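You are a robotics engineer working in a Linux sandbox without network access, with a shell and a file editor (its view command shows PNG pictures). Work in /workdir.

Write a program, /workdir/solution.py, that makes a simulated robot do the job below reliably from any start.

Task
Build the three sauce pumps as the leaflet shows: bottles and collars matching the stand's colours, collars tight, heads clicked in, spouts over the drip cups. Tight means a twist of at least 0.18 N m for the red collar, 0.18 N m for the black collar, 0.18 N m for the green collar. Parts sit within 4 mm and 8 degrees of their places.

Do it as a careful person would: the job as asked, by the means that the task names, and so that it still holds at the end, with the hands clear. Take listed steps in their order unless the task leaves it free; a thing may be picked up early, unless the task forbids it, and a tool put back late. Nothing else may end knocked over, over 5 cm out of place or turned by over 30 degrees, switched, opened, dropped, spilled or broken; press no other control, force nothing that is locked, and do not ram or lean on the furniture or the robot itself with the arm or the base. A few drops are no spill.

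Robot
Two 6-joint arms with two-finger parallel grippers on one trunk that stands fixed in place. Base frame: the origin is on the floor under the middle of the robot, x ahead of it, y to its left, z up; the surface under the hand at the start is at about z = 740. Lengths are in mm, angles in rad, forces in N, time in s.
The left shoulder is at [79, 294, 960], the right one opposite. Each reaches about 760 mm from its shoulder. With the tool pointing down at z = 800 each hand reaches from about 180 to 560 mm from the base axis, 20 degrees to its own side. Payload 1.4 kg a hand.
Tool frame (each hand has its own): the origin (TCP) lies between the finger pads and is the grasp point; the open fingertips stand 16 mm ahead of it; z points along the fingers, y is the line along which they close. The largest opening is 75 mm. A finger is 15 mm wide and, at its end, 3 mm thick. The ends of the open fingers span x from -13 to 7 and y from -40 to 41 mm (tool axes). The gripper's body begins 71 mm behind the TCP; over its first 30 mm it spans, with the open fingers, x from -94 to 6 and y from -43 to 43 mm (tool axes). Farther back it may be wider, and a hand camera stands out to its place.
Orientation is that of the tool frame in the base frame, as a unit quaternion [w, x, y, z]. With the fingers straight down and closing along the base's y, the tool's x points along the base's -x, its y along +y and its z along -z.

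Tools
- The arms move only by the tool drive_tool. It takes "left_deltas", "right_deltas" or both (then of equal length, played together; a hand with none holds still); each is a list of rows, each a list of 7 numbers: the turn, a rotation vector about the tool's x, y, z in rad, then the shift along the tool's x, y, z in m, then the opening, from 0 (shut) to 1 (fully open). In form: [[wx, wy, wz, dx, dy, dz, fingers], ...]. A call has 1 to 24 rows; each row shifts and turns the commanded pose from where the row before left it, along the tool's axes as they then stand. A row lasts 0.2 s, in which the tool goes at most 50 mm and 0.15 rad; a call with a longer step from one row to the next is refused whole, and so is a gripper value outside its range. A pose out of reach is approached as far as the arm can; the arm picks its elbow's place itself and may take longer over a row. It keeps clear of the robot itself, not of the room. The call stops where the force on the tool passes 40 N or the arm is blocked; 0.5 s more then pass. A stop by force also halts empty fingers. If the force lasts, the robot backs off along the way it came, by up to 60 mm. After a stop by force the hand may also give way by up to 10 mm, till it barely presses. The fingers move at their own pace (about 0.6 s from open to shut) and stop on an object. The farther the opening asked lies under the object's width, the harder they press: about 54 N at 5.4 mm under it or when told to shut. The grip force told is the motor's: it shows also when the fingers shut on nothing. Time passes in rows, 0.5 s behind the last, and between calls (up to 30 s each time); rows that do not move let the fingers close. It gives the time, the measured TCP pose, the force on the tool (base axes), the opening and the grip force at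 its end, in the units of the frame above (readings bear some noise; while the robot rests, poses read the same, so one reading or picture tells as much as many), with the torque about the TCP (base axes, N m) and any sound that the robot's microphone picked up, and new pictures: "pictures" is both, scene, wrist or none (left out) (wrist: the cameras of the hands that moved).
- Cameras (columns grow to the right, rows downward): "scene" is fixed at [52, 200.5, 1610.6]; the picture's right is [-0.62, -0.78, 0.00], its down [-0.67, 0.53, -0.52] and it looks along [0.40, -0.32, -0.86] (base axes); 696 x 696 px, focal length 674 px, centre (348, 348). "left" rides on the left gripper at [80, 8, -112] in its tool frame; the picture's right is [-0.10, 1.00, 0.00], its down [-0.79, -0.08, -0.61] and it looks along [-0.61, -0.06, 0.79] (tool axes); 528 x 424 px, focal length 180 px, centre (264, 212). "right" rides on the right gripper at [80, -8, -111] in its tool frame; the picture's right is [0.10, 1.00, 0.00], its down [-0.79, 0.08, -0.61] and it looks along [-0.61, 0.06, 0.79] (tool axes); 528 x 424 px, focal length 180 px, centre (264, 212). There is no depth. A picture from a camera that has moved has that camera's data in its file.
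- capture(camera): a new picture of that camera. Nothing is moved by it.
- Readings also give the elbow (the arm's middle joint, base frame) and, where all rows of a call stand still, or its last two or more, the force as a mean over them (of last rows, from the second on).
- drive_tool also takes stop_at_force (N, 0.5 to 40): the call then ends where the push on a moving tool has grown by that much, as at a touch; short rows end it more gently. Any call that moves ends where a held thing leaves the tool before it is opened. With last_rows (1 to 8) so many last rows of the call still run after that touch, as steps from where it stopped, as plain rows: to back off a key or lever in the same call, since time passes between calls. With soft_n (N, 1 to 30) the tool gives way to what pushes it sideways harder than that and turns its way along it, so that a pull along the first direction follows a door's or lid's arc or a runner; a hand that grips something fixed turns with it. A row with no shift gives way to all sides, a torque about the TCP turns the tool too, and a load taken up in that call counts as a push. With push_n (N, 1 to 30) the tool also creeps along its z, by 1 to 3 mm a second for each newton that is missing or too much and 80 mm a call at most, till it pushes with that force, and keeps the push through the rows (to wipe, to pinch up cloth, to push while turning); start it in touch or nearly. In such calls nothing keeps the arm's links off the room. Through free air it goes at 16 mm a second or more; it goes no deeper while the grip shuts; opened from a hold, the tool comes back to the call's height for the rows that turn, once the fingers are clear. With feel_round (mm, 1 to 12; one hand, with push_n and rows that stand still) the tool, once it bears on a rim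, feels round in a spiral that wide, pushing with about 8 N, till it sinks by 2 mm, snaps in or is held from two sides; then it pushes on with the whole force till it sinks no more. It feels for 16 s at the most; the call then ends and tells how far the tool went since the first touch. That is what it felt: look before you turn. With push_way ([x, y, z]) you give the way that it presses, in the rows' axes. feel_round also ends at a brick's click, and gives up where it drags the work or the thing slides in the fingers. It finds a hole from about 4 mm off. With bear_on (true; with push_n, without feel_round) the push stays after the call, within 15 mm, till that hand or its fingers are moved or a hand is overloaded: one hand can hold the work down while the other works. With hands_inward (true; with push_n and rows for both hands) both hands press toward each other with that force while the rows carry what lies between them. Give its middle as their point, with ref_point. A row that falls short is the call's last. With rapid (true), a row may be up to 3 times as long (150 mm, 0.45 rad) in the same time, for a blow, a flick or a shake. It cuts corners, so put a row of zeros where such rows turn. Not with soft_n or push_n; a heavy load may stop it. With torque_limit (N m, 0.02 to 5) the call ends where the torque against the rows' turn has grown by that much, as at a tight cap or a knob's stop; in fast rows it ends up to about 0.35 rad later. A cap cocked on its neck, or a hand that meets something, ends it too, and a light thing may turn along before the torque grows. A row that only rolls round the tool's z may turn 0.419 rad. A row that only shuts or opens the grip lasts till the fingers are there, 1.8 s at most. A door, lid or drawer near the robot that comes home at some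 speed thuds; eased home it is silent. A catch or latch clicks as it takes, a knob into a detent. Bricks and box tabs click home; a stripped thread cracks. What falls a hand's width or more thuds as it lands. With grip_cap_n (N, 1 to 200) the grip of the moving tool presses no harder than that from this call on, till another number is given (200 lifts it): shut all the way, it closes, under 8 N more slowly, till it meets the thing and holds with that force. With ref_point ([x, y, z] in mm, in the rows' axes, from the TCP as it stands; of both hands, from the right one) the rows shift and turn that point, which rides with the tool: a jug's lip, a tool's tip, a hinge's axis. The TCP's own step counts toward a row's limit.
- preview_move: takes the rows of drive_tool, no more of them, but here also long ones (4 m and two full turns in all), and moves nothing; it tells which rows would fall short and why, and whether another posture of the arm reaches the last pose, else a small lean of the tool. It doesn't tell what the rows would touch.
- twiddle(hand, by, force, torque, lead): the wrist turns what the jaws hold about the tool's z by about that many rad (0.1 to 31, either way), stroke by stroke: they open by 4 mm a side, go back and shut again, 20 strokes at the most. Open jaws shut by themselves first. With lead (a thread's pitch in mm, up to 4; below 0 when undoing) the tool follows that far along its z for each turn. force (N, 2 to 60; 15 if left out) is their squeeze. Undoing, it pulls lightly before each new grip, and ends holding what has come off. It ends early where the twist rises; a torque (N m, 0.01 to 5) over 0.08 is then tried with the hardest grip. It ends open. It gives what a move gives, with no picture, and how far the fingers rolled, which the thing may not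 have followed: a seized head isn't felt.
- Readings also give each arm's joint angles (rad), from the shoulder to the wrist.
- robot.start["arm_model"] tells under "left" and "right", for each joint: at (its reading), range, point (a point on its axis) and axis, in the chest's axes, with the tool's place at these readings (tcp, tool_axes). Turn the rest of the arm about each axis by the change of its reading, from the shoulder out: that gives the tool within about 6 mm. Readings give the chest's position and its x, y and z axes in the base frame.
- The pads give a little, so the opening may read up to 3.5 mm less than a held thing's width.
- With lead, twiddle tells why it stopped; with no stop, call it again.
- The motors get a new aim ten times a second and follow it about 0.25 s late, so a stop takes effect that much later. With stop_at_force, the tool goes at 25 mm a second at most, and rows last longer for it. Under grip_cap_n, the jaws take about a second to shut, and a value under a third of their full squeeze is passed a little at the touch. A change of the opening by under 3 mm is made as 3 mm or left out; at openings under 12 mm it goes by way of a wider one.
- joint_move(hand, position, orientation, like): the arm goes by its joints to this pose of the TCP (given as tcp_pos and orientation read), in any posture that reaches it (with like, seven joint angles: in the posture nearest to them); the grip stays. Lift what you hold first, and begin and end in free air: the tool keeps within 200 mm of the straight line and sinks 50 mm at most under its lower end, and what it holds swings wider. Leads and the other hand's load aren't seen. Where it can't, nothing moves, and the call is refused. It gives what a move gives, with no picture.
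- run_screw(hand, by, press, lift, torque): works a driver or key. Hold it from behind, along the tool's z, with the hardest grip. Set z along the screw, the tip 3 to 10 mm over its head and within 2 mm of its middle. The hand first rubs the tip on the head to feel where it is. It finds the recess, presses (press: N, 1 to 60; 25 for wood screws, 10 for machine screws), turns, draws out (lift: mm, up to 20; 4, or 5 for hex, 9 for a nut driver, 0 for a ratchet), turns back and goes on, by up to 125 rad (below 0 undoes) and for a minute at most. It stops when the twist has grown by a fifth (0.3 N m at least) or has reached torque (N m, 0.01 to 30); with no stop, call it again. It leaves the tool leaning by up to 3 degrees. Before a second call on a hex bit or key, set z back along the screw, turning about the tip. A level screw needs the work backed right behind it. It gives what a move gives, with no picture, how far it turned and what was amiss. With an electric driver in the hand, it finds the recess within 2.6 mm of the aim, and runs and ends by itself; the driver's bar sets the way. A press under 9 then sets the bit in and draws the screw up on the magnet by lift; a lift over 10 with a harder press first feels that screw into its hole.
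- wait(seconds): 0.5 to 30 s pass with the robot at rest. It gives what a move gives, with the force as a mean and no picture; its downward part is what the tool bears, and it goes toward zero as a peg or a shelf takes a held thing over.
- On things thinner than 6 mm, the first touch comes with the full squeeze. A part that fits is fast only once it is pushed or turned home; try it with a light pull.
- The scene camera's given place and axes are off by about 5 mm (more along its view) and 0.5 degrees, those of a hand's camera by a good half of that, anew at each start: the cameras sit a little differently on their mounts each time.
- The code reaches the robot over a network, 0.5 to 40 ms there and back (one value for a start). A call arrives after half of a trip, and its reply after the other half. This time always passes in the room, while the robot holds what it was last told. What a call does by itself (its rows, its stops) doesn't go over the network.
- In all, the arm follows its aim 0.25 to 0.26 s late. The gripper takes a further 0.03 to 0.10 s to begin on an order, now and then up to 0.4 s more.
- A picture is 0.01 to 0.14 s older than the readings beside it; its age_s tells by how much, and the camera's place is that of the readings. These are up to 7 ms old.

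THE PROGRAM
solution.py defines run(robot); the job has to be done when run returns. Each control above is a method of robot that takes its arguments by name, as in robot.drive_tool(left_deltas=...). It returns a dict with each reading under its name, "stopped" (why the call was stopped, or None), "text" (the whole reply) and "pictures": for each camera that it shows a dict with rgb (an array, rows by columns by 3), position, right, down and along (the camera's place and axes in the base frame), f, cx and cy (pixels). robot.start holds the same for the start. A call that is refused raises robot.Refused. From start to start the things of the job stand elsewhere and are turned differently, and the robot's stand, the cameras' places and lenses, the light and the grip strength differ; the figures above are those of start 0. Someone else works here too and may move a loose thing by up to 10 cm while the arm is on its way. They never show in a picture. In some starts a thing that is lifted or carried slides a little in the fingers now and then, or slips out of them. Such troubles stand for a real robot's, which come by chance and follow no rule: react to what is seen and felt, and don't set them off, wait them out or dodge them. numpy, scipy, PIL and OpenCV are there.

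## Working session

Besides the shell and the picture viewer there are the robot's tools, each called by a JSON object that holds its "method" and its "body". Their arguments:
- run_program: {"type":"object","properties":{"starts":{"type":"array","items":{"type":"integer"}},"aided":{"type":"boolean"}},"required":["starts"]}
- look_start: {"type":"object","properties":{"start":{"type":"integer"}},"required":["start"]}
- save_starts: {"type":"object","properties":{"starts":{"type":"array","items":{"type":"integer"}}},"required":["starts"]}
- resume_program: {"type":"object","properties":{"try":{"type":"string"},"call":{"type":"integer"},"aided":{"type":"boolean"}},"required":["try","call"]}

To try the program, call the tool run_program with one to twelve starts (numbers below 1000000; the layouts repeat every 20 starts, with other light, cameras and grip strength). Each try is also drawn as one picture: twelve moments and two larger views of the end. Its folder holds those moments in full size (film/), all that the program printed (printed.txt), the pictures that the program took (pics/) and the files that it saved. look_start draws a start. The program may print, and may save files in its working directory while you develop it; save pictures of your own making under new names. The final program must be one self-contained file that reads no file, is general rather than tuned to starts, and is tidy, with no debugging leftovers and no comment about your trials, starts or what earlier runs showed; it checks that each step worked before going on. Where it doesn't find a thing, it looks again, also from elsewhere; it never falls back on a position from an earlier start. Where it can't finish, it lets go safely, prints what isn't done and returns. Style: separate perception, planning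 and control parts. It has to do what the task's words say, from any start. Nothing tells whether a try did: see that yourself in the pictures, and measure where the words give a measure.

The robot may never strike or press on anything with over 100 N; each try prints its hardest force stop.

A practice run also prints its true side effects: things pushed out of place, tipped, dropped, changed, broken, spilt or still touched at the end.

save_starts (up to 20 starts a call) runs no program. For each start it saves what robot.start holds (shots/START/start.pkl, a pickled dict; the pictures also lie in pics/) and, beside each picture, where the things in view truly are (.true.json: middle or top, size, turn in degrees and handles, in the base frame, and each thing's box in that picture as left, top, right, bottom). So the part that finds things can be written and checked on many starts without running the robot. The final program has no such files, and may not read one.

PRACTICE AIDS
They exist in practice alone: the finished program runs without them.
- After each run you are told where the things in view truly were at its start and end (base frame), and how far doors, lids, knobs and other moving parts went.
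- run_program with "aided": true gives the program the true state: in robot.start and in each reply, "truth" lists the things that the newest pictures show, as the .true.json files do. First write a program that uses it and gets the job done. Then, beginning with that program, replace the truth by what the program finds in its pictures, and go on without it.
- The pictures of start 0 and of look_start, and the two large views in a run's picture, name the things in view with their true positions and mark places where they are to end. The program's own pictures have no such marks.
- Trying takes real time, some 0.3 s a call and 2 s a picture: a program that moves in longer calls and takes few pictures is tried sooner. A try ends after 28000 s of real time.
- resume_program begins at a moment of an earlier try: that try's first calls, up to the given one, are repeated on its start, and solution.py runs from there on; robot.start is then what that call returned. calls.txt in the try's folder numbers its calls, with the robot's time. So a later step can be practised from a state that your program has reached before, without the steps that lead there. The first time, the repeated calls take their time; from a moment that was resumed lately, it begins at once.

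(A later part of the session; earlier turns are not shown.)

```bash
cd /workdir; cat src/a_geometry.py src/b_models.py
```

```text
"""Builds three sauce pumps in their stand, in the leaflet's order.

The file runs from the bottom layer up: geometry, models, perception, planning, control and the job itself.
Lengths are in mm, angles in rad and poses are 4 x 4 matrices in the base frame unless a name says otherwise.
"""
import itertools
from dataclasses import dataclass, field

import cv2
import numpy as np
from scipy import ndimage
from scipy.linalg import block_diag
from scipy.sparse.csgraph import dijkstra
from scipy.spatial import ConvexHull
from scipy.spatial.transform import Rotation

# ======================================================================================================================
# Geometry
# ======================================================================================================================

EX, EY, EZ = np.eye(3)
DEG = np.pi / 180


def unit(v):
    v = np.asarray(v, float)
    return v / np.maximum(np.linalg.norm(v, axis=-1, keepdims=True), 1e-12)


def norm(v):
    return np.linalg.norm(v, axis=-1)


def wrap(angle, period=2 * np.pi):
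    return (angle + period / 2) % period - period / 2


def rot(vector):
    """Rotation matrices of rotation vectors."""
    vector = np.asarray(vector, float)
    return Rotation.from_rotvec(vector.reshape(-1, 3)).as_matrix().reshape(vector.shape[:-1] + (3, 3))


def rot_about(axis, angle):
    return rot(np.asarray(angle, float)[..., None] * axis)


def rotvec(matrix):
    return Rotation.from_matrix(matrix.reshape(-1, 3, 3)).as_rotvec().reshape(matrix.shape[:-2] + (3,))


def rot_between(a, b):
    """The shortest rotation that takes direction a to direction b."""
    axis = np.cross(a, b)
    return rot(unit(axis) * np.arctan2(norm(axis), np.dot(a, b)))


def angle_between(a, b):
    return np.arccos(np.clip(np.sum(unit(a) * unit(b), -1), -1, 1))


def frame(rotation=np.eye(3), origin=(0, 0, 0)):
    rotation, origin = np.asarray(rotation, float), np.asarray(origin, float)
    out = np.zeros(np.broadcast_shapes(rotation.shape[:-2], origin.shape[:-1]) + (4, 4))
    out[..., :3, :3], out[..., :3, 3], out[..., 3, 3] = rotation, origin, 1
    return out


def shift(vector):
    return frame(origin=vector)


def upright(origin, yaw=0.0):
    return frame(rot_about(EZ, yaw), origin)


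def axes_from(z, y):
    """Rotation whose z axis is z and whose y axis is as near to y as may be."""
    z = unit(z)
    x = unit(np.cross(y, z))
    return np.stack(np.broadcast_arrays(x, np.cross(z, x), z), -1)


def across(axis):
    return unit(np.cross(axis, EX if abs(unit(axis)[0]) < 0.9 else EY))


def inverse(pose):
    back = np.swapaxes(pose[..., :3, :3], -1, -2)
    return frame(back, -(back @ pose[..., :3, 3:])[..., 0])


def apply(pose, points):
    """Points (3,) or (n, 3) carried by one pose or by a stack of poses."""
    points = np.asarray(points, float)
    if points.ndim == 1:
        return pose[..., :3, :3] @ points + pose[..., :3, 3]
    return points @ np.swapaxes(pose[..., :3, :3], -1, -2) + pose[..., None, :3, 3]


def turned(pose, rotation, pivot):
    """The pose after a rotation, given in the outer frame, about a point."""
    return frame(rotation, pivot - rotation @ pivot) @ pose


def blend(a, b, fractions):
    """Poses on the straight way from a to b."""
    t = np.asarray(fractions, float)[..., None]
    return frame(a[:3, :3] @ rot(t * rotvec(a[:3, :3].T @ b[:3, :3])), a[:3, 3] + t * (b[:3, 3] - a[:3, 3]))


def gap_between(a, b):
    """Distance and angle between two poses."""
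    return norm(a[:3, 3] - b[:3, 3]), norm(rotvec(a[:3, :3].T @ b[:3, :3]))


def heading(direction):
    return np.arctan2(direction[..., 1], direction[..., 0])


def circle_points(centre, axis, radius, count):
    u = across(axis)
    angles = (np.arange(count)[:, None] + 0.5) * 2 * np.pi / count
    outward = np.cos(angles) * u + np.sin(angles) * np.cross(unit(axis), u)
    return np.asarray(centre, float) + radius * outward, outward


class Solid:
    """A convex piece of one material, the hull of its corners."""

    def __init__(self, corners, material):
        hull = ConvexHull(corners)
        self.material = material
        self.corners = np.asarray(corners, float)[hull.vertices]
        self.triangles = np.asarray(corners, float)[hull.simplices]
        self.planes = hull.equations[np.unique(np.round(hull.equations, 3), axis=0, return_index=True)[1]]
        self.low, self.high = self.corners.min(0), self.corners.max(0)
        self.centre = (self.low + self.high) / 2
        self.radius = norm(self.corners - self.centre).max()

    def distance(self, points):
        """Signed distance; it is on the short side next to corners."""
        return (self.planes[:, :3] @ points.T + self.planes[:, 3:]).max(0)

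    def entry(self, eye, rays, shrink):
        """Where eye + t * ray enters the solid, as t; infinite for a miss."""
        rate = self.planes[:, :3] @ rays.T + 1e-12
        t = -((self.planes[:, :3] @ eye + self.planes[:, 3])[:, None] + shrink) / rate
        enter = np.where(rate < 0, t, 0).max(0, initial=0)
        return np.where(enter < np.where(rate > 0, t, np.inf).min(0), enter, np.inf)


class Shape:
    """Solids for sight lines and clearances, and the edges that a picture shows of them.

    An edge sample is a row: point, direction, radius, slope. With a radius it stands for the two outlines of a round
    rod about that point. screens are the solids that stop sight lines; they are the same unless the thing is hollow.
    """

    def __init__(self, material):
        self.solids, self.screens, self.material = [], [], material
        self.edges = np.zeros((0, 8))

    def of(self, material):
        """Sets the material of the solids that follow."""
        self.material = material
        return self

    def _add_edges(self, points, directions, radii=0.0, slope=0.0):
        rows = np.zeros((len(points), 8))
        rows[:, :3], rows[:, 3:6], rows[:, 6], rows[:, 7] = points, directions, radii, slope
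        self.edges = np.vstack([self.edges, rows])
        return self

    def line(self, a, b, count):
        a, b = np.asarray(a, float), np.asarray(b, float)
        return self._add_edges(a + (np.arange(count)[:, None] + 0.5) / count * (b - a), unit(b - a))

    def outline(self, corners, counts):
        for a, b, count in zip(corners, np.roll(corners, -1, 0), itertools.cycle(counts)):
            self.line(a, b, count)
        return self

    def circle(self, centre, radius, count, axis=EZ):
        points, outward = circle_points(centre, axis, radius, count)
        return self._add_edges(points, np.cross(unit(axis), outward))

    def hull(self, *corners):
        self.solids.append(Solid(np.vstack(corners), self.material))
        return self

    def box(self, low, high):
        return self.hull(list(itertools.product(*zip(low, high))))

    def rod(self, a, b, radius, end_radius=None, count=0, solid=True):
        """A round rod or cone from a to b, with count samples on its outline."""
        a, b = np.asarray(a, float), np.asarray(b, float)
        end_radius = radius if end_radius is None else end_radius
        if solid:
            sides = 16 if max(radius, end_radius) > 13 else 12 if max(radius, end_radius) > 6 else 8
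            swell = 2 / (1 + np.cos(np.pi / sides))
            self.hull(circle_points(a, b - a, radius * swell, sides)[0],
                      circle_points(b, b - a, end_radius * swell, sides)[0])
        t = (np.arange(count) + 0.5) / max(count, 1)
        return self._add_edges(a + t[:, None] * (b - a), unit(b - a), radius + t * (end_radius - radius),
                               (end_radius - radius) / norm(b - a))

    def hollow(self, section):
        """Lets sight lines meet only the ring that this convex section, as pairs of radius and z, sweeps about z."""
        outward = circle_points(np.zeros(3), EZ, 1.012, 16)[0]
        for pair in zip(outward, outward @ rot(0.48 * EZ)):
            self.screens.append(Solid([r * way + z * EZ for r, z in section for way in pair], self.material))
        return self

    def finish(self):
        self.screens = self.screens or self.solids
        self.corners = np.vstack([s.corners for s in self.solids])
        self.centre = (self.corners.min(0) + self.corners.max(0)) / 2
        self.radius = norm(self.corners - self.centre).max()
        self.centres = np.array([s.centre for s in self.screens])
        self.radii = np.array([s.radius for s in self.screens])
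        return self

    def skin(self, step):
        """Points about step apart on the surface."""
        found = []
        for solid in self.solids:
            for a, b, c in solid.triangles:
                count = int(np.ceil(2 * max(norm(b - a), norm(c - a), norm(c - b)) / step))
                i, j = np.nonzero(np.add.outer(np.arange(count + 1), np.arange(count + 1)) <= count)
                found.append(a + np.outer(i / count, b - a) + np.outer(j / count, c - a))
        points = np.vstack([self.corners] + found)
        points = points[np.min([s.distance(points) for s in self.solids], 0) > -0.2]
        return points[np.sort(np.unique(np.floor(points / step), axis=0, return_index=True)[1])]

    def distance(self, points, reach):
        """Signed distance of points in the shape's frame, cut off at reach."""
        out = np.full(len(points), float(reach))
        for solid in self.solids:
            near = np.flatnonzero(((points > solid.low - reach) & (points < solid.high + reach)).all(-1))
            if len(near):
                out[near] = np.minimum(out[near], solid.distance(points[near]))
        return out

    def entry(self, eye, rays, shrink):
        """Where each ray from the eye first meets the shape, as a multiple of the ray, and the material there."""
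        depth, material = np.full(len(rays), np.inf), np.zeros(len(rays), int)
        offsets = self.centres - eye
        along = offsets @ unit(rays).T
        passes = (along ** 2 > (np.sum(offsets ** 2, -1) - self.radii ** 2)[:, None]) & (along > -self.radii[:, None])
        for k in np.flatnonzero(passes.any(1)):
            near = np.flatnonzero(passes[k])
            t = self.screens[k].entry(eye, rays[near], shrink[near])
            closer = t < depth[near]
            depth[near[closer]], material[near[closer]] = t[closer], self.screens[k].material
        return depth, material


@dataclass(eq=False)
class Body:
    shape: Shape
    pose: np.ndarray

    @property
    def middle(self):
        return apply(self.pose, self.shape.centre)

    def distance(self, points, reach):
        return self.shape.distance(apply(inverse(self.pose), points), reach)


def first_hits(bodies, eye, rays, shrink=0.0):
    """For each ray from the eye: the multiple of it at which it first meets a body, the material and the body."""
    depth, material, which = np.full(len(rays), np.inf), np.zeros(len(rays), int), np.full(len(rays), -1)
    directions, shrink = unit(rays), np.broadcast_to(shrink, len(rays))
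    for k, body in enumerate(bodies):
        offset = body.middle - eye
        along = directions @ offset
        near = np.flatnonzero((offset @ offset - along ** 2 < body.shape.radius ** 2) & (along > -body.shape.radius))
        if len(near):
            turn = body.pose[:3, :3]
            t, met = body.shape.entry((eye - body.pose[:3, 3]) @ turn, rays[near] @ turn, shrink[near])
            closer = t < depth[near]
            depth[near[closer]], material[near[closer]], which[near[closer]] = t[closer], met[closer], k
    return depth, material, which
from a_geometry import *

# ======================================================================================================================
# Models. All poses from here on are in the board's frame: its origin is the middle of the board's top.
# ======================================================================================================================

GREY, BROWN, RED, GREEN, BLACK, YELLOW, WHITE, COIL, PAPER, UNKNOWN = range(10)
COLOURS = {"red": RED, "black": BLACK, "green": GREEN}

BOARD_IN_BASE_Z, TABLE_Z, BOARD_HALF = 750.0, -10.0, np.array([159.2, 359.2])
PLATE_Z, POCKET_X, POCKET_TOP, RING_X = 7.5, 55.3, 43.8, -11.0
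STATION_Y = {"red": 80.0, "black": 0.0, "green": -80.0}
HOLDER_YS, PEG_X, SOCKET_X, RACK_X, RACK_TOP = (-200.0, -255.0, -310.0), 35.4, -39.6, 125.0, 99.5

CUP_HEIGHT, CUP_RADIUS = 20.0, 22.3
BOTTLE_HALF, BOTTLE_HEIGHT, NECK_RADIUS = 27.4, 104.0, 16.2
TUBE_HEIGHT, TUBE_RADIUS, BORE_RADIUS, FLANGE_Z, FLANGE_TOP = 119.4, 10.4, 7.5, 93.0, 95.0
COLLAR_HEIGHT, COLLAR_RADIUS, COLLAR_HOLE, COLLAR_CEILING = 16.0, 20.5, 11.0, 14.0
SPRING_HEIGHT, SPRING_RADIUS = 36.0, 6.85
STEM_HEIGHT, STEM_RADIUS, HEAD_HEIGHT, KNOB_RADIUS = 27.0, 4.75, 44.5, 14.0
SPOUT_ROOT, SPOUT_BEND, SPOUT_END = np.array([[0, 0, 38.0], [66, 0, 36.4], [67, 0, 23.4]])
SPOUT_RADIUS = 4.1

LEAFLET_HALF, LEAFLET_LENGTH, LEAFLET_LEAN = 210.0, 300.0, 30 * DEG
MAX_OPENING, FINGERTIP = 75.0, 16.0


def rectangle(x0, x1, y0, y1, z):
    return np.array([[x0, y0, z], [x1, y0, z], [x1, y1, z], [x0, y1, z]], float)


def on_axis(z):
    return np.array([0.0, 0.0, z])


def board_shape():
    (x, y), shape = BOARD_HALF, Shape(BROWN)
    shape.box((-x, -y, TABLE_Z + 2.9), (x, y, 0))
    shape.outline(rectangle(-x, x, -y, y, -1), (54, 120)).outline(rectangle(-x, x, -y, y, TABLE_Z + 2.9), (54, 120))
    return shape.finish()


def stand_shape():
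    plate = rectangle(-55.2, 94.7, -124.6, 124.6, PLATE_Z)
    shape = Shape(BROWN).hull(plate * (1, 1, 0), plate - 0.1 * EZ)
    shape.of(GREY).hull(plate - 0.2 * EZ, plate).outline(plate, (22, 36))
    for colour, y in STATION_Y.items():
        outer, inner = (rectangle(POCKET_X - h, POCKET_X + h, y - h, y + h, POCKET_TOP) for h in (31.8, 30.0))
        shape.of(GREY).outline(outer, (8,)).circle((RING_X, y, PLATE_Z + 3), 22, 14)
        for k in range(4):
            top = np.vstack([outer[[k - 1, k]], inner[[k - 1, k]]])
            shape.hull(top, top * (1, 1, 0)).line(outer[k], (*outer[k, :2], PLATE_Z), 5)
        label = rectangle(-51.7, -37.7, y - 29.7, y + 29.7, PLATE_Z + 0.05)
        shape.of(COLOURS[colour]).hull(label, label - 0.2 * EZ).outline(label, (4, 12))
    return shape.finish()


def holders_shape():
    """The pegs and sockets in which springs and heads may stand."""
    shape = Shape(BROWN)
    for y in HOLDER_YS:
        peg, socket = np.array([[PEG_X, y, 0], [SOCKET_X, y, 0]])
        shape.of(BROWN).rod(peg, peg + 12.3 * EZ, 4.3, count=2).circle(peg + 12.3 * EZ, 4.3, 6)
        shape.rod(socket, socket + 25.2 * EZ, 9.2, count=4).circle(socket + 25.2 * EZ, 9.2, 10).circle(socket, 9.2, 8)
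        shape.of(BLACK).rod(socket + 24 * EZ, socket + 25.25 * EZ, 5).circle(socket + 25.2 * EZ, 5, 10)
    return shape.finish()


def rack_shape():
    shape, y = Shape(BROWN), HOLDER_YS[1]
    outer = rectangle(RACK_X - 19.8, RACK_X + 19.8, y - 84.3, y + 84.3, RACK_TOP)
    inner = rectangle(RACK_X - 19.8, RACK_X + 19.8, y - 80.3, y + 80.3, RACK_TOP - 3)
    shape.hull(outer, outer - 3 * EZ).outline(outer, (7, 22)).outline(inner, (7, 22))
    for side in (slice(0, 2), slice(2, 4)):
        top = np.vstack([outer[side], inner[side]])
        shape.hull(top, top * (1, 1, 0))
        for corner in top:
            shape.line(corner, corner * (1, 1, 0), 12)
    for y in HOLDER_YS:
        hole = np.array([RACK_X - 0.5, y, RACK_TOP])
        shape.of(GREY).rod(hole - EZ, hole + 0.05 * EZ, 10.9).circle(hole, 10.9, 12)
    return shape.finish()


def leaflet_face(u, v):
    """Points of the leaflet's face in its own frame; u runs from -1 to 1 to the right, v from 0 to 1 upward."""
    u, v = np.broadcast_arrays(np.asarray(u, float), np.asarray(v, float))
    length = v * LEAFLET_LENGTH
    return np.stack([length * np.sin(LEAFLET_LEAN), -u * LEAFLET_HALF, length * np.cos(LEAFLET_LEAN) + 5], -1)


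def leaflet_shape():
    face = leaflet_face([-1, 1, 1, -1], [0, 0, 1, 1])
    return Shape(PAPER).hull(face, face + EX).outline(face, (60, 44)).finish()


def with_bore(shape, height, radius, count, material=BLACK):
    return shape.circle(on_axis(height), radius, count).of(material).rod(on_axis(height - 1), on_axis(height + 0.05),
                                                                          radius).finish()


def cup_shape():
    shape = Shape(YELLOW).rod(on_axis(0), on_axis(CUP_HEIGHT), 17.6, CUP_RADIUS, 5)
    return shape.circle(on_axis(CUP_HEIGHT), CUP_RADIUS, 36).circle(on_axis(0), 17.6, 28).finish()


def bottle_shape(material):
    def section(z):
        return [(a * (BOTTLE_HALF - 2.4 * k), b * (BOTTLE_HALF - 2.4 * (1 - k)), z)
                for a, b, k in itertools.product((1, -1), (1, -1), (0, 1))]

    shape, flat = Shape(material), BOTTLE_HALF - 4
    shape.hull(section(0), section(80), circle_points(on_axis(87), EZ, NECK_RADIUS, 8)[0])
    for a, b in itertools.product((flat, -flat), repeat=2):
        shape.rod((a, b, 4), (a, b, 77), 4, count=12, solid=False)
    for z, side in itertools.product((0, 80), (BOTTLE_HALF, -BOTTLE_HALF)):
        shape.line((-flat, side, z), (flat, side, z), 8).line((side, -flat, z), (side, flat, z), 8)
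    shape.rod(on_axis(87), on_axis(BOTTLE_HEIGHT), NECK_RADIUS, count=5).circle(on_axis(BOTTLE_HEIGHT), NECK_RADIUS, 24)
    return with_bore(shape, BOTTLE_HEIGHT, 10.75, 20)


def tube_shape():
    shape = Shape(WHITE).rod(on_axis(0), on_axis(58), 4, count=14).circle(on_axis(0), 3.7, 8)
    shape.rod(on_axis(58), on_axis(67), 4, TUBE_RADIUS, 3).rod(on_axis(67), on_axis(FLANGE_Z), TUBE_RADIUS, count=8)
    shape.rod(on_axis(FLANGE_Z), on_axis(FLANGE_TOP), 16.1)
    shape.circle(on_axis(FLANGE_Z), 16.1, 20).circle(on_axis(FLANGE_TOP), 16.1, 20)
    shape.rod(on_axis(FLANGE_TOP), on_axis(TUBE_HEIGHT), TUBE_RADIUS, count=7)
    return with_bore(shape.circle(on_axis(TUBE_HEIGHT), TUBE_RADIUS, 28), TUBE_HEIGHT, BORE_RADIUS, 24, GREY)


def collar_shape(material):
    shape = Shape(material).rod(on_axis(0), on_axis(COLLAR_HEIGHT), COLLAR_RADIUS, count=4)
    shape.circle(on_axis(15.3), 20.2, 36).circle(on_axis(0.7), 20.2, 28)
    shape.circle(on_axis(0), 17.5, 20).circle(on_axis(COLLAR_HEIGHT), COLLAR_HOLE, 28)
    return shape.hollow([(COLLAR_HOLE, COLLAR_HEIGHT), (19.5, COLLAR_HEIGHT), (20.2, 15.3), (20.2, 0.7), (19.5, 0),
                         (17.5, 0), (COLLAR_HOLE, COLLAR_CEILING)]).finish()


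def spring_shape():
    shape = Shape(COIL).rod(on_axis(0), on_axis(SPRING_HEIGHT), SPRING_RADIUS, count=10)
    return shape.circle(on_axis(0.4), SPRING_RADIUS, 12).circle(on_axis(SPRING_HEIGHT - 0.4), SPRING_RADIUS, 12).finish()


def head_shape():
    shape = Shape(WHITE).rod(on_axis(0), on_axis(STEM_HEIGHT), STEM_RADIUS, count=8).circle(on_axis(0.2), 4.3, 8)
    shape.rod(on_axis(STEM_HEIGHT), on_axis(HEAD_HEIGHT), KNOB_RADIUS, count=5)
    shape.circle(on_axis(STEM_HEIGHT), 13.4, 24).circle(on_axis(HEAD_HEIGHT), 13, 24)
    out, down = SPOUT_BEND - SPOUT_ROOT, SPOUT_END - SPOUT_BEND
    shape.rod(SPOUT_ROOT, SPOUT_BEND + 2 * EX, SPOUT_RADIUS).rod(SPOUT_BEND, SPOUT_END, SPOUT_RADIUS)
    shape.rod(SPOUT_ROOT + 0.25 * out, SPOUT_ROOT + 0.93 * out, SPOUT_RADIUS, count=14, solid=False)
    shape.rod(SPOUT_BEND + 0.3 * down, SPOUT_END, SPOUT_RADIUS, count=3, solid=False)
    return shape.circle(SPOUT_END, SPOUT_RADIUS, 8, down).finish()


class Kind:
    """A kind of part. anchor is the middle of its thickest place and turns its symmetry about z (0: round).

    rests lists the directions of its own frame that point up when it lies still on a level top.
    """

    def __init__(self, name, colour, shape, anchor, turns, rests):
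        self.name, self.colour, self.shape, self.anchor, self.turns = name, colour, shape, on_axis(anchor), turns
        self.rests, self.material = unit(rests), shape.solids[0].material
        self.stands = name in ("drip cup", "bottle", "collar")
        self.thickness = max(-solid.distance(self.anchor[None])[0] for solid in shape.solids)
        self.skin = shape.skin(float(np.clip(self.thickness / 2, 4, 9)))
        self.corners = shape.corners[ConvexHull(shape.corners).vertices]
        step, random = float(np.clip(self.thickness / 3, 2.5, 8)), np.random.default_rng(0)
        grid = np.mgrid[tuple(slice(a - 12, b + 12, step) for a, b in zip(shape.corners.min(0), shape.corners.max(0)))]
        grid = random.permutation(grid.reshape(3, -1).T)
        depth = shape.distance(grid, 12)
        kept = random.random(len(grid)) < np.where(depth < -4, 0.3, 1)
        self.core, self.halo = grid[(depth < -1) & kept][:140], grid[(depth > 3) & (depth < 8)][:100]

    def __str__(self):
        return f"{self.colour} {self.name}".strip()

    def nearest_rest(self, poses):
        """For each pose: the one of rests that is nearest to pointing up, as a direction in the outer frame."""
        azimuth = heading(poses[..., 2, :3])
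        if self.turns:
            azimuth = azimuth - wrap(azimuth, 2 * np.pi / self.turns)
        ups = self.rests @ np.swapaxes(poses[..., :3, :3] @ rot_about(EZ, azimuth), -1, -2)
        return np.take_along_axis(ups, ups[..., 2:].argmax(-2)[..., None], -2)[..., 0, :]

    def hover(self, poses):
        """How far above the ground the part's lowest point is."""
        corners = apply(poses, self.corners)
        return (corners[..., 2] - ground(corners)).min(-1)


def ground(points):
    x, y = points[..., 0], points[..., 1]
    on_board = (np.abs(x) < BOARD_HALF[0]) & (np.abs(y) < BOARD_HALF[1])
    return np.where((x > -55.2) & (x < 94.7) & (np.abs(y) < 124.6), PLATE_Z, np.where(on_board, 0, TABLE_Z))


CUP = Kind("drip cup", "", cup_shape(), CUP_HEIGHT / 2, 0, [EZ, -EZ])
BOTTLES = {colour: Kind("bottle", colour, bottle_shape(material), 44, 4, [EZ, EX])
           for colour, material in COLOURS.items()}
TUBE = Kind("tube", "", tube_shape(), 80, 0, [EZ, (1, 0, 0.13), -EZ])
COLLARS = {colour: Kind("collar", colour, collar_shape(material), COLLAR_HEIGHT / 2, 0, [EZ, EX, -EZ])
           for colour, material in COLOURS.items()}
SPRING = Kind("spring", "", spring_shape(), SPRING_HEIGHT / 2, 0, [EZ, EX, -EZ])
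HEAD = Kind("head", "", head_shape(), (STEM_HEIGHT + HEAD_HEIGHT) / 2, 1, [EZ, (-0.15, 1, 0), (-0.15, -1, 0), -EZ])


class Part(Body):
    def __init__(self, kind, pose):
        super().__init__(kind.shape, pose)
        self.kind, self.skin = kind, kind.skin
        self.station = None


# Cuts through a finger from its tip back: z, its front and rear x, and its inner and outer face beyond the half opening.
FINGER_CUTS = np.array([[17.3, 5.0, -4.0, 0.2, 3.4],
                        [-1.0, 5.0, -19.0, 0.3, 5.4],
                        [-36.0, 5.0, -52.0, 2.6, 18.5],
                        [-54.0, 5.0, -84.0, 2.6, 26.3],
                        [-76.0, 6.0, -94.0, 2.6, 27.0]])


def finger_shape(side, cuts=FINGER_CUTS):
    """One finger of the shut hand, in the tool's frame."""
    shape = Shape(BLACK)
    rings = [np.array([(front, side * outer, z), (front, side * inner, z), (rear, side * inner, z),
                       (rear, side * outer, z)]) for z, front, rear, inner, outer in cuts]
    for k, count in enumerate((8, 16, 8)):
        shape.hull(rings[k], rings[k + 1]).line(rings[k][0], rings[k + 1][0], count)
        shape.line(rings[k][2], rings[k + 1][2], count)
    return shape.line(rings[0][2], rings[0][3], 2).of(UNKNOWN).hull(rings[3], rings[4]).finish()


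def palm_shape():
    shape = Shape(UNKNOWN).box((-94, -45, -92), (8, 45, -65)).box((-94, -15, -112), (-70, 15, -90))
    return shape.rod((-44, 0, -90), (-44, 0, -196), 30).finish()


def camera_shape():
    return Shape(UNKNOWN).rod((-16, 0, -122), (80, 0, -122), 11).box((70, -23, -138), (106, 23, -104)).finish()


def link_shape(length, radius):
    return Shape(UNKNOWN).rod(on_axis(-0.8 * radius), on_axis(length + 0.8 * radius), radius).finish()


class Gripper:
    """The hand's solids, and points on their surface for clearance checks."""

    def __init__(self):
        self.fingers, self.palm, self.camera = (finger_shape(1), finger_shape(-1)), palm_shape(), camera_shape()
        fine, coarse = self.fingers[0].skin(4.5), self.fingers[0].skin(11)
        self.finger_skin = np.vstack([fine[fine[:, 2] > -14], coarse[(coarse[:, 2] <= -14) & (coarse[:, 2] > -66)]])
        self.finger_skin[:, 2] = np.minimum(self.finger_skin[:, 2], FINGERTIP)
        self.body_skin = np.vstack([self.palm.skin(20), self.camera.skin(16)])
        self.extremes = self.points(0)[np.unique((self.points(0) @ circle_points(np.zeros(3), EY, 1, 60)[0].T).argmax(0))]
        self.extremes = np.vstack([self.extremes, self.extremes * (1, -1, 1)])

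    def finger_bodies(self, tool, opening):
        return [Body(shape, tool @ shift(side * opening / 2 * EY)) for shape, side in zip(self.fingers, (1, -1))]

    def bodies(self, tool, opening):
        return self.finger_bodies(tool, opening) + [Body(self.palm, tool), Body(self.camera, tool)]

    def finger_points(self, opening):
        one = self.finger_skin + opening / 2 * EY
        return np.vstack([one, one * (1, -1, 1)])

    def points(self, opening):
        return np.vstack([self.finger_points(opening), self.body_skin])


GRIPPER = Gripper()
FIXTURE = [Body(make(), np.eye(4)) for make in (board_shape, stand_shape, holders_shape, rack_shape)]
```

```bash
cd /workdir; cat src/c_kinematics.py src/d_vision.py
```

```text
from b_models import *

# ======================================================================================================================
# Kinematics, and the difference between an arm's readings and where it truly is
# ======================================================================================================================

JOINT_LOW = np.array([-2.583, -1.536, 0.035, -1.536, 0.035, -2.059])
JOINT_HIGH = np.array([3.019, 2.059, 3.054, 1.536, 3.107, 2.059])
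UPPER_ARM, FOREARM, WRIST_LINK, ELBOW_SET, SHOULDER_SET = 264.0, 252.25, 74.0, np.arctan2(60, 245), 20.0
LEAST_BEND = 0.35
WRIST_IN_TOOL = np.array([-44.0, 0.0, -166.29])


def step_pose(pose, step, pivot):
    """The pose after a small turn step[:3] about the pivot and a shift step[3:]."""
    return shift(step[3:]) @ turned(pose, rot(step[:3]), pivot)


def pose_step(a, b):
    """The turn about a's origin and the shift that take pose a to pose b."""
    turn = rotvec(b[..., :3, :3] @ np.swapaxes(a[..., :3, :3], -1, -2))
    return np.concatenate([turn, b[..., :3, 3] - a[..., :3, 3]], -1)


class Chain:
    """One arm as its readings describe it, in the robot's base frame. side is 1 for left and -1 for right."""

    def __init__(self, side):
        self.side, self.root = side, np.array([60.0, 300.0 * side, 960.0])

    def joints_at(self, q):
        """Shoulder, elbow, the wrist's first joint and its middle, and the axes of the link between the last two."""
        pitch = np.cumsum(q[..., 1:4], -1) - (0, ELBOW_SET, 0)
        lengths = np.array([UPPER_ARM, FOREARM, WRIST_LINK])
        out, up = (np.concatenate([np.zeros_like(pitch[..., :1]), np.cumsum(lengths * f(pitch), -1)], -1)
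                   for f in (np.sin, np.cos))
        plane = rot_about(EZ, -self.side * q[..., 0])
        points = self.root + (SHOULDER_SET + out[..., None]) * plane[..., None, :, 0] + up[..., None] * EZ
        return points, plane @ rot_about(EY, pitch[..., 2])

    def forward(self, q):
        points, link = self.joints_at(q)
        axes = link @ rot_about(EX, -self.side * (q[..., 4] - np.pi / 2)) @ rot_about(EZ, -self.side * q[..., 5])
        return frame(axes, points[..., 3, :] - axes @ WRIST_IN_TOOL)

    def inverse(self, pose):
        """Joint angles for tool poses, and how far the arm is from being stretched out."""
        wrist = apply(pose, WRIST_IN_TOOL) - self.root
        azimuth = heading(wrist)
        axes = rot_about(EZ, -azimuth) @ pose[..., :3, :3]
        pitch = np.arctan2(axes[..., 0, 2], axes[..., 2, 2]) % (2 * np.pi)
        out = norm(wrist[..., :2]) - SHOULDER_SET - WRIST_LINK * np.sin(pitch)
        up = wrist[..., 2] - WRIST_LINK * np.cos(pitch)
        bend = np.arccos(np.clip((out ** 2 + up ** 2 - UPPER_ARM ** 2 - FOREARM ** 2) / (2 * UPPER_ARM * FOREARM), -1, 1))
        shoulder = np.arctan2(out, up) - np.arctan2(FOREARM * np.sin(bend), UPPER_ARM + FOREARM * np.cos(bend))
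        q = np.stack([-self.side * azimuth, shoulder, bend + ELBOW_SET, pitch - shoulder - bend - ELBOW_SET,
                      np.pi / 2 + self.side * np.arcsin(np.clip(axes[..., 1, 2], -1, 1)),
                      -self.side * np.arctan2(axes[..., 1, 0], axes[..., 1, 1])], -1)
        return q, UPPER_ARM + FOREARM - np.hypot(out, up)

    def sharpen(self, q, position):
        """Joint readings made to agree with the finer reading of the tool's position."""
        around = self.forward(q + np.vstack([np.zeros(6), np.eye(6) * 1e-4]))[:, :3, 3]
        jacobian = (around[1:] - around[0]).T / 1e-4
        return q + jacobian.T @ np.linalg.solve(jacobian @ jacobian.T + 100 * np.eye(3), position - around[0])

    @staticmethod
    def loads(q):
        """The arm's own weight as it bears on each joint, roughly in N m."""
        pitch = np.cumsum(q[..., 1:4], -1) - (0, ELBOW_SET, 0)
        hand = 1.3 * np.sin(pitch[..., 2]) * (0.4 + 0.6 * np.sin(q[..., 4]))
        elbow = hand + 4.5 * np.sin(pitch[..., 1])
        shoulder = elbow + 8.0 * np.sin(pitch[..., 0])
        return np.stack([0 * hand, shoulder, elbow, hand, 0.7 * np.cos(pitch[..., 2]) * np.cos(q[..., 4]), 0 * hand], -1)


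class Calibration:
    """Learns from located pictures where an arm's tool truly is on the board for given readings.

    Its numbers: the robot's pose (6), joint offsets (6), joint give per load (6) and an offset of the tool (6).
    """

    SPREAD = np.r_[[0.015] * 3, [20.0] * 3, [0.05] * 6, [0.002] * 6, [0.004] * 3, [1.5] * 3]
    SCATTER = np.r_[[0.003] * 3, [0.8] * 3]

    def __init__(self, chain, base_pose):
        self.chain, self.base_guess = chain, base_pose
        self.numbers, self.covariance = np.zeros(len(self.SPREAD)), np.diag(self.SPREAD ** 2)
        self.readings, self.poses, self.weights = [], [], []

    def _base(self, numbers):
        return step_pose(self.base_guess, numbers[:6], apply(self.base_guess, self.chain.root))

    def _true_joints(self, q, numbers):
        return q + numbers[6:12] + numbers[12:18] * self.chain.loads(q)

    def tool(self, q, numbers=None):
        numbers = self.numbers if numbers is None else numbers
        offset = frame(rot(numbers[18:21]), numbers[21:])
        return self._base(numbers) @ self.chain.forward(self._true_joints(q, numbers)) @ offset

    def links(self, q):
        """Shoulder, elbow, the wrist's first joint, its middle and the end of its motor."""
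        points, link = self.chain.joints_at(self._true_joints(q, self.numbers))
        points = np.concatenate([points, points[..., 3:, :] - 70 * link[..., None, :, 0]], -2)
        base = self._base(self.numbers)
        return points @ base[:3, :3].T + base[:3, 3]

    def solve(self, pose):
        """The readings for tool poses, and the room that they leave to the arm's limits (below 0: out of reach)."""
        offset = frame(rot(self.numbers[18:21]), self.numbers[21:])
        true, stretch = self.chain.inverse(inverse(self._base(self.numbers)) @ pose @ inverse(offset))
        q = 2 * true - self._true_joints(true, self.numbers)
        q = q + true - self._true_joints(q, self.numbers)
        room = np.min([np.minimum(a - JOINT_LOW, JOINT_HIGH - a).min(-1) for a in (q, true)], 0)
        bend = np.minimum(q[..., 2], true[..., 2]) - ELBOW_SET
        return q, np.minimum(np.minimum(room, 0.7 * (bend - LEAST_BEND)), stretch / 15)

    def _jacobian(self, q):
        now = self.tool(q)
        steps = np.diag(self.SPREAD * 1e-3)
        return np.stack([pose_step(now, self.tool(q, self.numbers + s)) / s.sum() for s in steps], -1)

    def doubt(self, q):
        """Covariance of the tool's pose at these readings."""
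        jacobian = self._jacobian(q)
        return jacobian @ self.covariance @ jacobian.T + np.diag(self.SCATTER ** 2)

    def learn(self, q, pose, information):
        """Takes in a tool pose that was seen at readings q."""
        self.readings.append(q)
        self.poses.append(pose)
        self.weights.append(np.linalg.inv(np.linalg.inv(information) + np.diag(self.SCATTER ** 2)))
        q, poses, weights = np.array(self.readings), np.array(self.poses), np.array(self.weights)
        for _ in range(3 if len(q) < 6 else 1):
            miss, jacobian = pose_step(self.tool(q), poses), self._jacobian(q)
            trust = 1 / (1 + np.einsum("ni,nij,nj->n", miss, weights, miss) / 40) if len(q) > 5 else np.ones(len(q))
            weighted = np.swapaxes(jacobian, 1, 2) @ weights * trust[:, None, None]
            self.covariance = np.linalg.inv((weighted @ jacobian).sum(0) + np.diag(self.SPREAD ** -2))
            self.numbers = self.numbers + self.covariance @ (np.einsum("nki,ni->k", weighted, miss)
                                                             - self.numbers / self.SPREAD ** 2)


LINK_RADII = (50.0, 55.0, 42.0, 42.0)
LINK_SHAPES = [link_shape(*size) for size in zip((UPPER_ARM, FOREARM, WRIST_LINK, 70), LINK_RADII)]


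class ArmState:
    """What is known of one arm: its readings, its calibration, its camera's mount and what it holds."""

    def __init__(self, name, base_pose):
        self.name, self.side = name, 1 if name == "left" else -1
        self.chain = Chain(self.side)
        self.model = Calibration(self.chain, base_pose)
        self.q, self.opening = np.zeros(6), MAX_OPENING
        self.mount = np.eye(4)
        self.held, self.site, self.in_hand = None, np.zeros(3), np.eye(4)
        self.seen_at, self.seen_miss = np.zeros(6), np.zeros(6)

    def miss(self, q):
        """What the calibration missed at the last located picture; that holds for readings near it."""
        return self.seen_miss * np.exp(-0.5 * (norm(q - self.seen_at) / 0.6) ** 2)

    @property
    def tool(self):
        modelled = self.model.tool(self.q)
        return step_pose(modelled, self.miss(self.q), modelled[:3, 3])

    @property
    def root(self):
        return self.model.links(np.zeros(6))[0] - SHOULDER_SET * EX

    def readings_for(self, pose):
        """The joint readings at which the tool truly has this pose."""
        return self.model.solve(step_pose(pose, -self.miss(self.model.solve(pose)[0]), pose[:3, 3]))[0]

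    def saw_tool_at(self, pose, information):
        self.model.learn(self.q, pose, information)
        self.seen_at, self.seen_miss = self.q, pose_step(self.model.tool(self.q), pose)

    def link_bodies(self):
        joints = self.model.links(self.q)
        return [Body(shape, frame(axes_from(b - a, across(b - a)), a))
                for shape, a, b in zip(LINK_SHAPES, joints, joints[1:])]

    def bodies(self):
        return GRIPPER.bodies(self.tool, self.opening) + self.link_bodies()
from c_kinematics import *

# ======================================================================================================================
# Perception: pictures, and fitting models to their edges
# ======================================================================================================================

OPPONENTS = np.array([[1 / 3, 1 / 3, 1 / 3], [1, -1, 0], [0.5, 0.5, -1]], np.float32)
PALETTE = np.array([(150, 150, 150), (125, 92, 70), (190, 40, 35), (70, 145, 55), (45, 43, 42), (185, 150, 40),
                    (205, 205, 198), (150, 150, 150), (205, 203, 192), (0, 0, 0)]) @ OPPONENTS.T


def contrast_tables():
    """For each pair of materials: the change of colour to look for, and how much the opposite change counts."""
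    count = len(PALETTE)
    change, opposite = np.zeros((count, count, 3)), np.zeros((count, count))
    for a, b in itertools.product(range(UNKNOWN), repeat=2):
        d = PALETTE[a] - PALETTE[b]
        if norm(d[1:]) > 15:
            brightness = 0.0 if {a, b} & {GREY, COIL} else 0.5 if BLACK in (a, b) else 0.15
            change[a, b] = unit(d * (brightness, 1, 1))
        elif abs(d[0]) > 30:
            change[a, b, 0], opposite[a, b] = 0.6 * np.sign(d[0]), 0.5 * (abs(d[0]) < 80)
        else:
            change[a, b, 0], opposite[a, b] = 0.4, 1
    return change, opposite


EDGE_CHANGE, EDGE_OPPOSITE = contrast_tables()


def white_balance(rgb):
    pixels, gain = rgb[::4, ::4].reshape(-1, 3).astype(np.float32), np.ones(3)
    for tolerance in (0.25, 0.12, 0.06):
        balanced = pixels * gain
        level = balanced.mean(1)
        grey = (np.ptp(balanced, axis=1) < tolerance * level) & (level > 80) & (pixels.max(1) < 245)
        if grey.sum() > 50:
            gain = gain / np.median(balanced[grey] / level[grey, None], 0)
    return gain.astype(np.float32)


def picture_pose(picture):
    """Where a picture says that its camera is, in the robot's base frame."""
    u, _, vt = np.linalg.svd(np.c_[picture["right"], picture["down"], picture["along"]])
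    return frame(u @ vt, picture["position"])


class View:
    """A picture, its camera's pose, and the parts of the robot that may stand in it."""

    def __init__(self, picture, pose, riders=(), others=()):
        self.rgb, self.pose = np.asarray(picture["rgb"], np.uint8), pose
        self.focal, self.centre = picture["f"], np.array([picture["cx"], picture["cy"]]) - 0.5
        self.size = np.array(self.rgb.shape[1::-1])
        self.gain = white_balance(self.rgb)
        self.riders, self.others = list(riders), list(others)

    @property
    def eye(self):
        return self.pose[:3, 3]

    @property
    def robot(self):
        """riders are given in the camera's frame and go with it; others stand in the room."""
        return [Body(b.shape, self.pose @ b.pose) for b in self.riders] + self.others

    def balanced(self):
        return self.rgb * self.gain

    def project(self, points, pose=None):
        local = apply(inverse(self.pose if pose is None else pose), points)
        return local[..., :2] / np.maximum(local[..., 2:], 1e-3) * self.focal + self.centre, local[..., 2]

    def rays(self, pixels):
        return np.c_[(pixels - self.centre) / self.focal, np.ones(len(pixels))] @ self.pose[:3, :3].T

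    def inside(self, pixels, depth, border=3):
        return (depth > 15) & ((pixels > border) & (pixels < self.size - 1 - border)).all(-1)

    def colours(self, pixels):
        """Brightness, red against green and yellow against blue at a table of places."""
        low = np.clip(pixels.min((0, 1)).astype(int) - 3, 0, self.size - 2)
        high = np.clip(pixels.max((0, 1)).astype(int) + 5, low + 2, self.size)
        patch = cv2.transform(self.rgb[low[1]:high[1], low[0]:high[0]].astype(np.float32), OPPONENTS * self.gain)
        return sample(cv2.GaussianBlur(patch, (0, 0), 0.6), pixels - low, cv2.INTER_CUBIC)

    def covered(self, bodies, grow=0):
        """Mask of the pixels in which these bodies stand."""
        mask = np.zeros(self.rgb.shape[:2], np.uint8)
        for body in bodies:
            for solid in body.shape.solids:
                local = in_front(apply(inverse(self.pose) @ body.pose, solid.corners))
                if len(local) > 2:
                    pixels = np.clip(local[:, :2] / local[:, 2:] * self.focal + self.centre, -1e4, 1e4)
                    cv2.fillConvexPoly(mask, cv2.convexHull(np.round(pixels * 4).astype(np.int32)), 1, shift=2)
        return cv2.dilate(mask, np.ones((2 * grow + 1,) * 2, np.uint8)) > 0


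def in_front(corners, near=10.0):
    """The corners of a convex solid in a camera's frame, cut off just before the lens."""
    front, back = corners[corners[:, 2] >= near], corners[corners[:, 2] < near]
    a, b = front[:, None], back[None]
    return np.vstack([front, (a + (b - a) * (a[..., 2:] - near) / (a[..., 2:] - b[..., 2:])).reshape(-1, 3)])


def sample(image, pixels, how=cv2.INTER_LINEAR):
    """The image's values at a table of places."""
    return cv2.remap(image, pixels.astype(np.float32), None, how, borderMode=cv2.BORDER_REPLICATE)


def edge_points(body, eye):
    """Points on a body's edges and outlines, their directions, and which of them exist from this eye."""
    edges = body.shape.edges
    points, directions = apply(body.pose, edges[:, :3]), edges[:, 3:6] @ body.pose[:3, :3].T
    rod = edges[:, 6] > 0
    found = [(points[~rod], directions[~rod], np.ones((~rod).sum(), bool))]
    middle, axis, radius, slope = points[rod], directions[rod], edges[rod, 6:7], edges[rod, 7:8]
    height = np.sum((eye - middle) * axis, -1, keepdims=True)
    toward = eye - middle - height * axis
    cosine = np.clip((radius + slope * height) / np.maximum(norm(toward)[:, None], 1e-6), -1, 1)
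    for side in (1, -1):
        outward = cosine * unit(toward) + side * np.sqrt(1 - cosine ** 2) * np.cross(axis, unit(toward))
        found.append((middle + radius * outward, unit(axis + slope * outward), np.abs(cosine[:, 0]) < 0.97))
    return [np.concatenate(column) for column in zip(*found)]


class Edges:
    """The edge samples of some bodies that a view should show, with the materials on either side of them."""

    def __init__(self, view, bodies, scene):
        points, directions, exists = map(np.concatenate, zip(*[edge_points(b, view.eye) for b in bodies]))
        pixels, depth = view.project(points)
        index = np.flatnonzero(exists & view.inside(pixels, depth))
        cells = np.floor(np.c_[pixels[index] / 2.5, points[index] / 12]) @ (1, 1e3, 1e6, 1e8, 1e10)
        index = index[np.unique(cells, return_index=True)[1]]
        points, pixels, depth = points[index], pixels[index], depth[index]
        tangents = unit(view.project(points + 0.5 * directions[index])[0] - pixels)
        normals = tangents[:, ::-1] * (-1, 1)
        aside = normals * np.maximum(0.8, 0.6 * view.focal / depth)[:, None]
        hit, material, _ = first_hits(list(scene) + view.robot, view.eye,
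                                      view.rays(np.vstack([pixels, pixels + aside, pixels - aside])),
                                      np.repeat([0.5, 0, 0], len(pixels)))
        sides = material.reshape(3, -1)[1:].T
        seen = (hit[:len(pixels)] > depth - 1) & (sides != UNKNOWN).all(1)
        self.view, self.index, self.sides = view, index[seen], sides[seen]
        self.points, self.pixels, self.normals = points[seen], pixels[seen], normals[seen]
        self.telling = self.sides[:, 0] != self.sides[:, 1]

    def __len__(self):
        return len(self.points)

    def search(self, reach):
        """Offsets along each normal at which the picture has an edge of the right kind, and its strength there."""
        steps = np.arange(-reach - 1, reach + 1.01, 0.5)
        if not len(self):
            return np.zeros((2, 0, len(steps) - 4))
        lines = self.pixels[:, None] + steps[:, None] * self.normals[:, None]
        tangents = (self.normals[:, ::-1] * (1, -1))[:, None]
        profile = self.view.colours(np.vstack([lines - tangents, lines, lines + tangents]))
        profile = profile.reshape(3, len(self), len(steps), 3).mean(0)
        rise = np.einsum("ntc,nc->nt", profile[:, 2:] - profile[:, :-2], EDGE_CHANGE[tuple(self.sides.T)])
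        rise = np.maximum(rise, -rise * EDGE_OPPOSITE[tuple(self.sides.T)][:, None])
        before, here, after = rise[:, :-2], rise[:, 1:-1], rise[:, 2:]
        peak = (here > before) & (here >= after) & (here > 0)
        offsets = steps[2:-2] + 0.25 * peak * (before - after) / np.minimum(before - 2 * here + after, -1e-6)
        return offsets, here * peak * np.where(self.telling, 1, 0.5)[:, None]

    def jacobian(self, pivot):
        """How far each sample goes along its normal for a small turn about the pivot and a shift of its body."""
        local = apply(inverse(self.view.pose), self.points)
        slope = np.c_[self.normals, -np.sum(self.normals * local[:, :2], -1) / local[:, 2]]
        slope = slope * self.view.focal / local[:, 2:] @ self.view.pose[:3, :3].T
        return np.c_[np.cross(self.points - pivot, slope), slope]


def match(offsets, strengths, expected, width):
    """For each sample: the way to the best edge near where it is expected, and how well that agrees (0 to 1)."""
    agreement = strengths ** 2 / (strengths ** 2 + 25) * np.exp(-0.5 * ((offsets - expected[:, None]) / width) ** 2)
    best = (np.arange(len(offsets)), (agreement * np.sqrt(strengths)).argmax(1))
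    return offsets[best] - expected, agreement[best]


@dataclass
class Fit:
    pose: np.ndarray
    information: np.ndarray
    count: int = 0
    support: float = 0.0


def fit_pose(pose, pivot_in_pose, covariance, measure, widths):
    """Moves a pose from its guess till edges agree. measure(pose, pivot) gives pairs of Edges and their Jacobian."""
    guess, prior = pose, np.linalg.inv(covariance)
    fit = Fit(pose, np.zeros((6, 6)))
    for width in widths:
        pivot = apply(pose, pivot_in_pose)
        pairs = [(edges, jacobian) for edges, jacobian in measure(pose, pivot) if len(edges)]
        if not pairs:
            break
        offsets, strengths = map(np.concatenate, zip(*[edges.search(np.ceil(2.5 * width)) for edges, _ in pairs]))
        jacobian, telling = np.vstack([j for _, j in pairs]), np.concatenate([edges.telling for edges, _ in pairs])
        drift, step = pose_step(guess @ shift(pivot_in_pose), pose @ shift(pivot_in_pose)), np.zeros(6)
        for _ in range(6):
            miss, agreement = match(offsets, strengths, jacobian @ step, width)
            weights = agreement * (telling | (width < 2.5)) / width ** 2
            information = jacobian.T @ (jacobian * weights[:, None])
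            step = step + np.linalg.solve(information + prior, jacobian.T @ (weights * miss) - prior @ (drift + step))
        pose = step_pose(pose, step, pivot)
        fit = Fit(pose, information, int(telling.sum()), agreement[telling].sum() / max(telling.sum(), 1))
    return fit


def spread(turn, way):
    return np.diag(np.repeat([turn, way], 3) ** 2.0)


def fit_camera(view, landmarks, scene, covariance, widths, pivot=np.zeros(3)):
    """Corrects a view's pose by the edges of things whose places are known."""
    def measure(pose, about):
        view.pose = pose
        edges = Edges(view, landmarks, scene)
        return [(edges, -edges.jacobian(about))]

    fit = fit_pose(view.pose, pivot, covariance, measure, widths)
    view.pose = fit.pose
    return fit


def fit_body(views, body, scene, covariance, widths, pivot=None):
    """The pose near the body's at which its edges agree best with the views; scene holds the other bodies."""
    def measure(pose, about):
        trial = Body(body.shape, pose)
        found = [Edges(view, [trial], list(scene) + [trial]) for view in views]
        return [(edges, edges.jacobian(about)) for edges in found]

    return fit_pose(body.pose, body.shape.centre if pivot is None else pivot, covariance, measure, widths)


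def brownness(view):
    """Per pixel, from -1 to 1: whether it has the board's colour; 0 where the robot stands."""
    red, green, blue = cv2.split(cv2.GaussianBlur(view.balanced(), (0, 0), 1.0) + 3)
    warm, yellow = np.log(red / green), np.log(green / blue)
    brown = (warm > 0.14) & (warm < 0.55) & (yellow > 0.1) & (yellow < 0.55)
    return np.where(view.covered(view.robot, 2), 0, np.where(brown, 1, -1)).astype(np.float32)


def board_probes():
    """Points on and around the board, and whether they are brown (1) or not (-1)."""
    x, y = np.meshgrid(np.arange(-210.0, 211, 20), np.arange(-410.0, 411, 20))
    on_board = (np.abs(x) < BOARD_HALF[0]) & (np.abs(y) < BOARD_HALF[1])
    on_stand = (x > -55) & (x < 95) & (np.abs(y) < 125)
    points = np.stack([x, y, np.where(on_stand, PLATE_Z, 0)], -1).reshape(-1, 3)
    return points, np.where(on_board & ~on_stand, 1.0, -1.0).ravel()


def board_agreement(view, brown, poses):
    """For each of these camera poses: how well the brown in the picture lies where the board would."""
    points, sign = board_probes()
    pixels, depth = view.project(points, poses)
    value = sample(brown, pixels) * view.inside(pixels, depth, 0)
    return np.where(sign > 0, np.where(value < 0, 0.6 * value, value), -np.maximum(value, 0)).sum(-1)


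def search_camera(view, covariance, pivot=np.zeros(3)):
    """Brings a view's pose near to the truth when its guess may be far off."""
    random = np.random.default_rng(0)
    brown = cv2.GaussianBlur(brownness(view), (0, 0), 1.5)
    anchor, prior = view.pose @ shift(pivot), np.linalg.inv(covariance)
    mean, scatter = np.zeros(6), covariance
    for _ in range(7):
        steps = np.vstack([mean, random.multivariate_normal(mean, scatter, 250)])
        poses = frame(rot(steps[:, :3]) @ anchor[:3, :3], anchor[:3, 3] + steps[:, 3:]) @ shift(-pivot)
        score = board_agreement(view, brown, poses) - 1.5 * np.einsum("ni,ij,nj->n", steps, prior, steps)
        best = np.argsort(-score)[:20]
        mean, scatter = steps[best].mean(0), 1.3 * np.cov(steps[best].T) + 0.002 * covariance
    view.pose = poses[best[0]]


def find_board(view):
    """The robot's base frame as seen from the board, from a view whose pose is given in the base frame."""
    brown = cv2.GaussianBlur(brownness(view), (0, 0), 3)
    best = np.array([480.0, -100.0, 0.0])
    for reach, count in (((240, 360, 0.6), (13, 19, 7)), ((40, 40, 0.15), (9, 9, 7)), ((10, 10, 0.04), (7, 7, 7))):
        grid = np.stack(np.meshgrid(*[np.linspace(-r, r, n) for r, n in zip(reach, count)]), -1).reshape(-1, 3) + best
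        bases = inverse(upright(np.c_[grid[:, :2], np.full(len(grid), BOARD_IN_BASE_Z)], grid[:, 2]))
        score = np.concatenate([board_agreement(view, brown, part @ view.pose) for part in np.array_split(bases, 8)])
        best, base = grid[score.argmax()], bases[score.argmax()]
    return base
```

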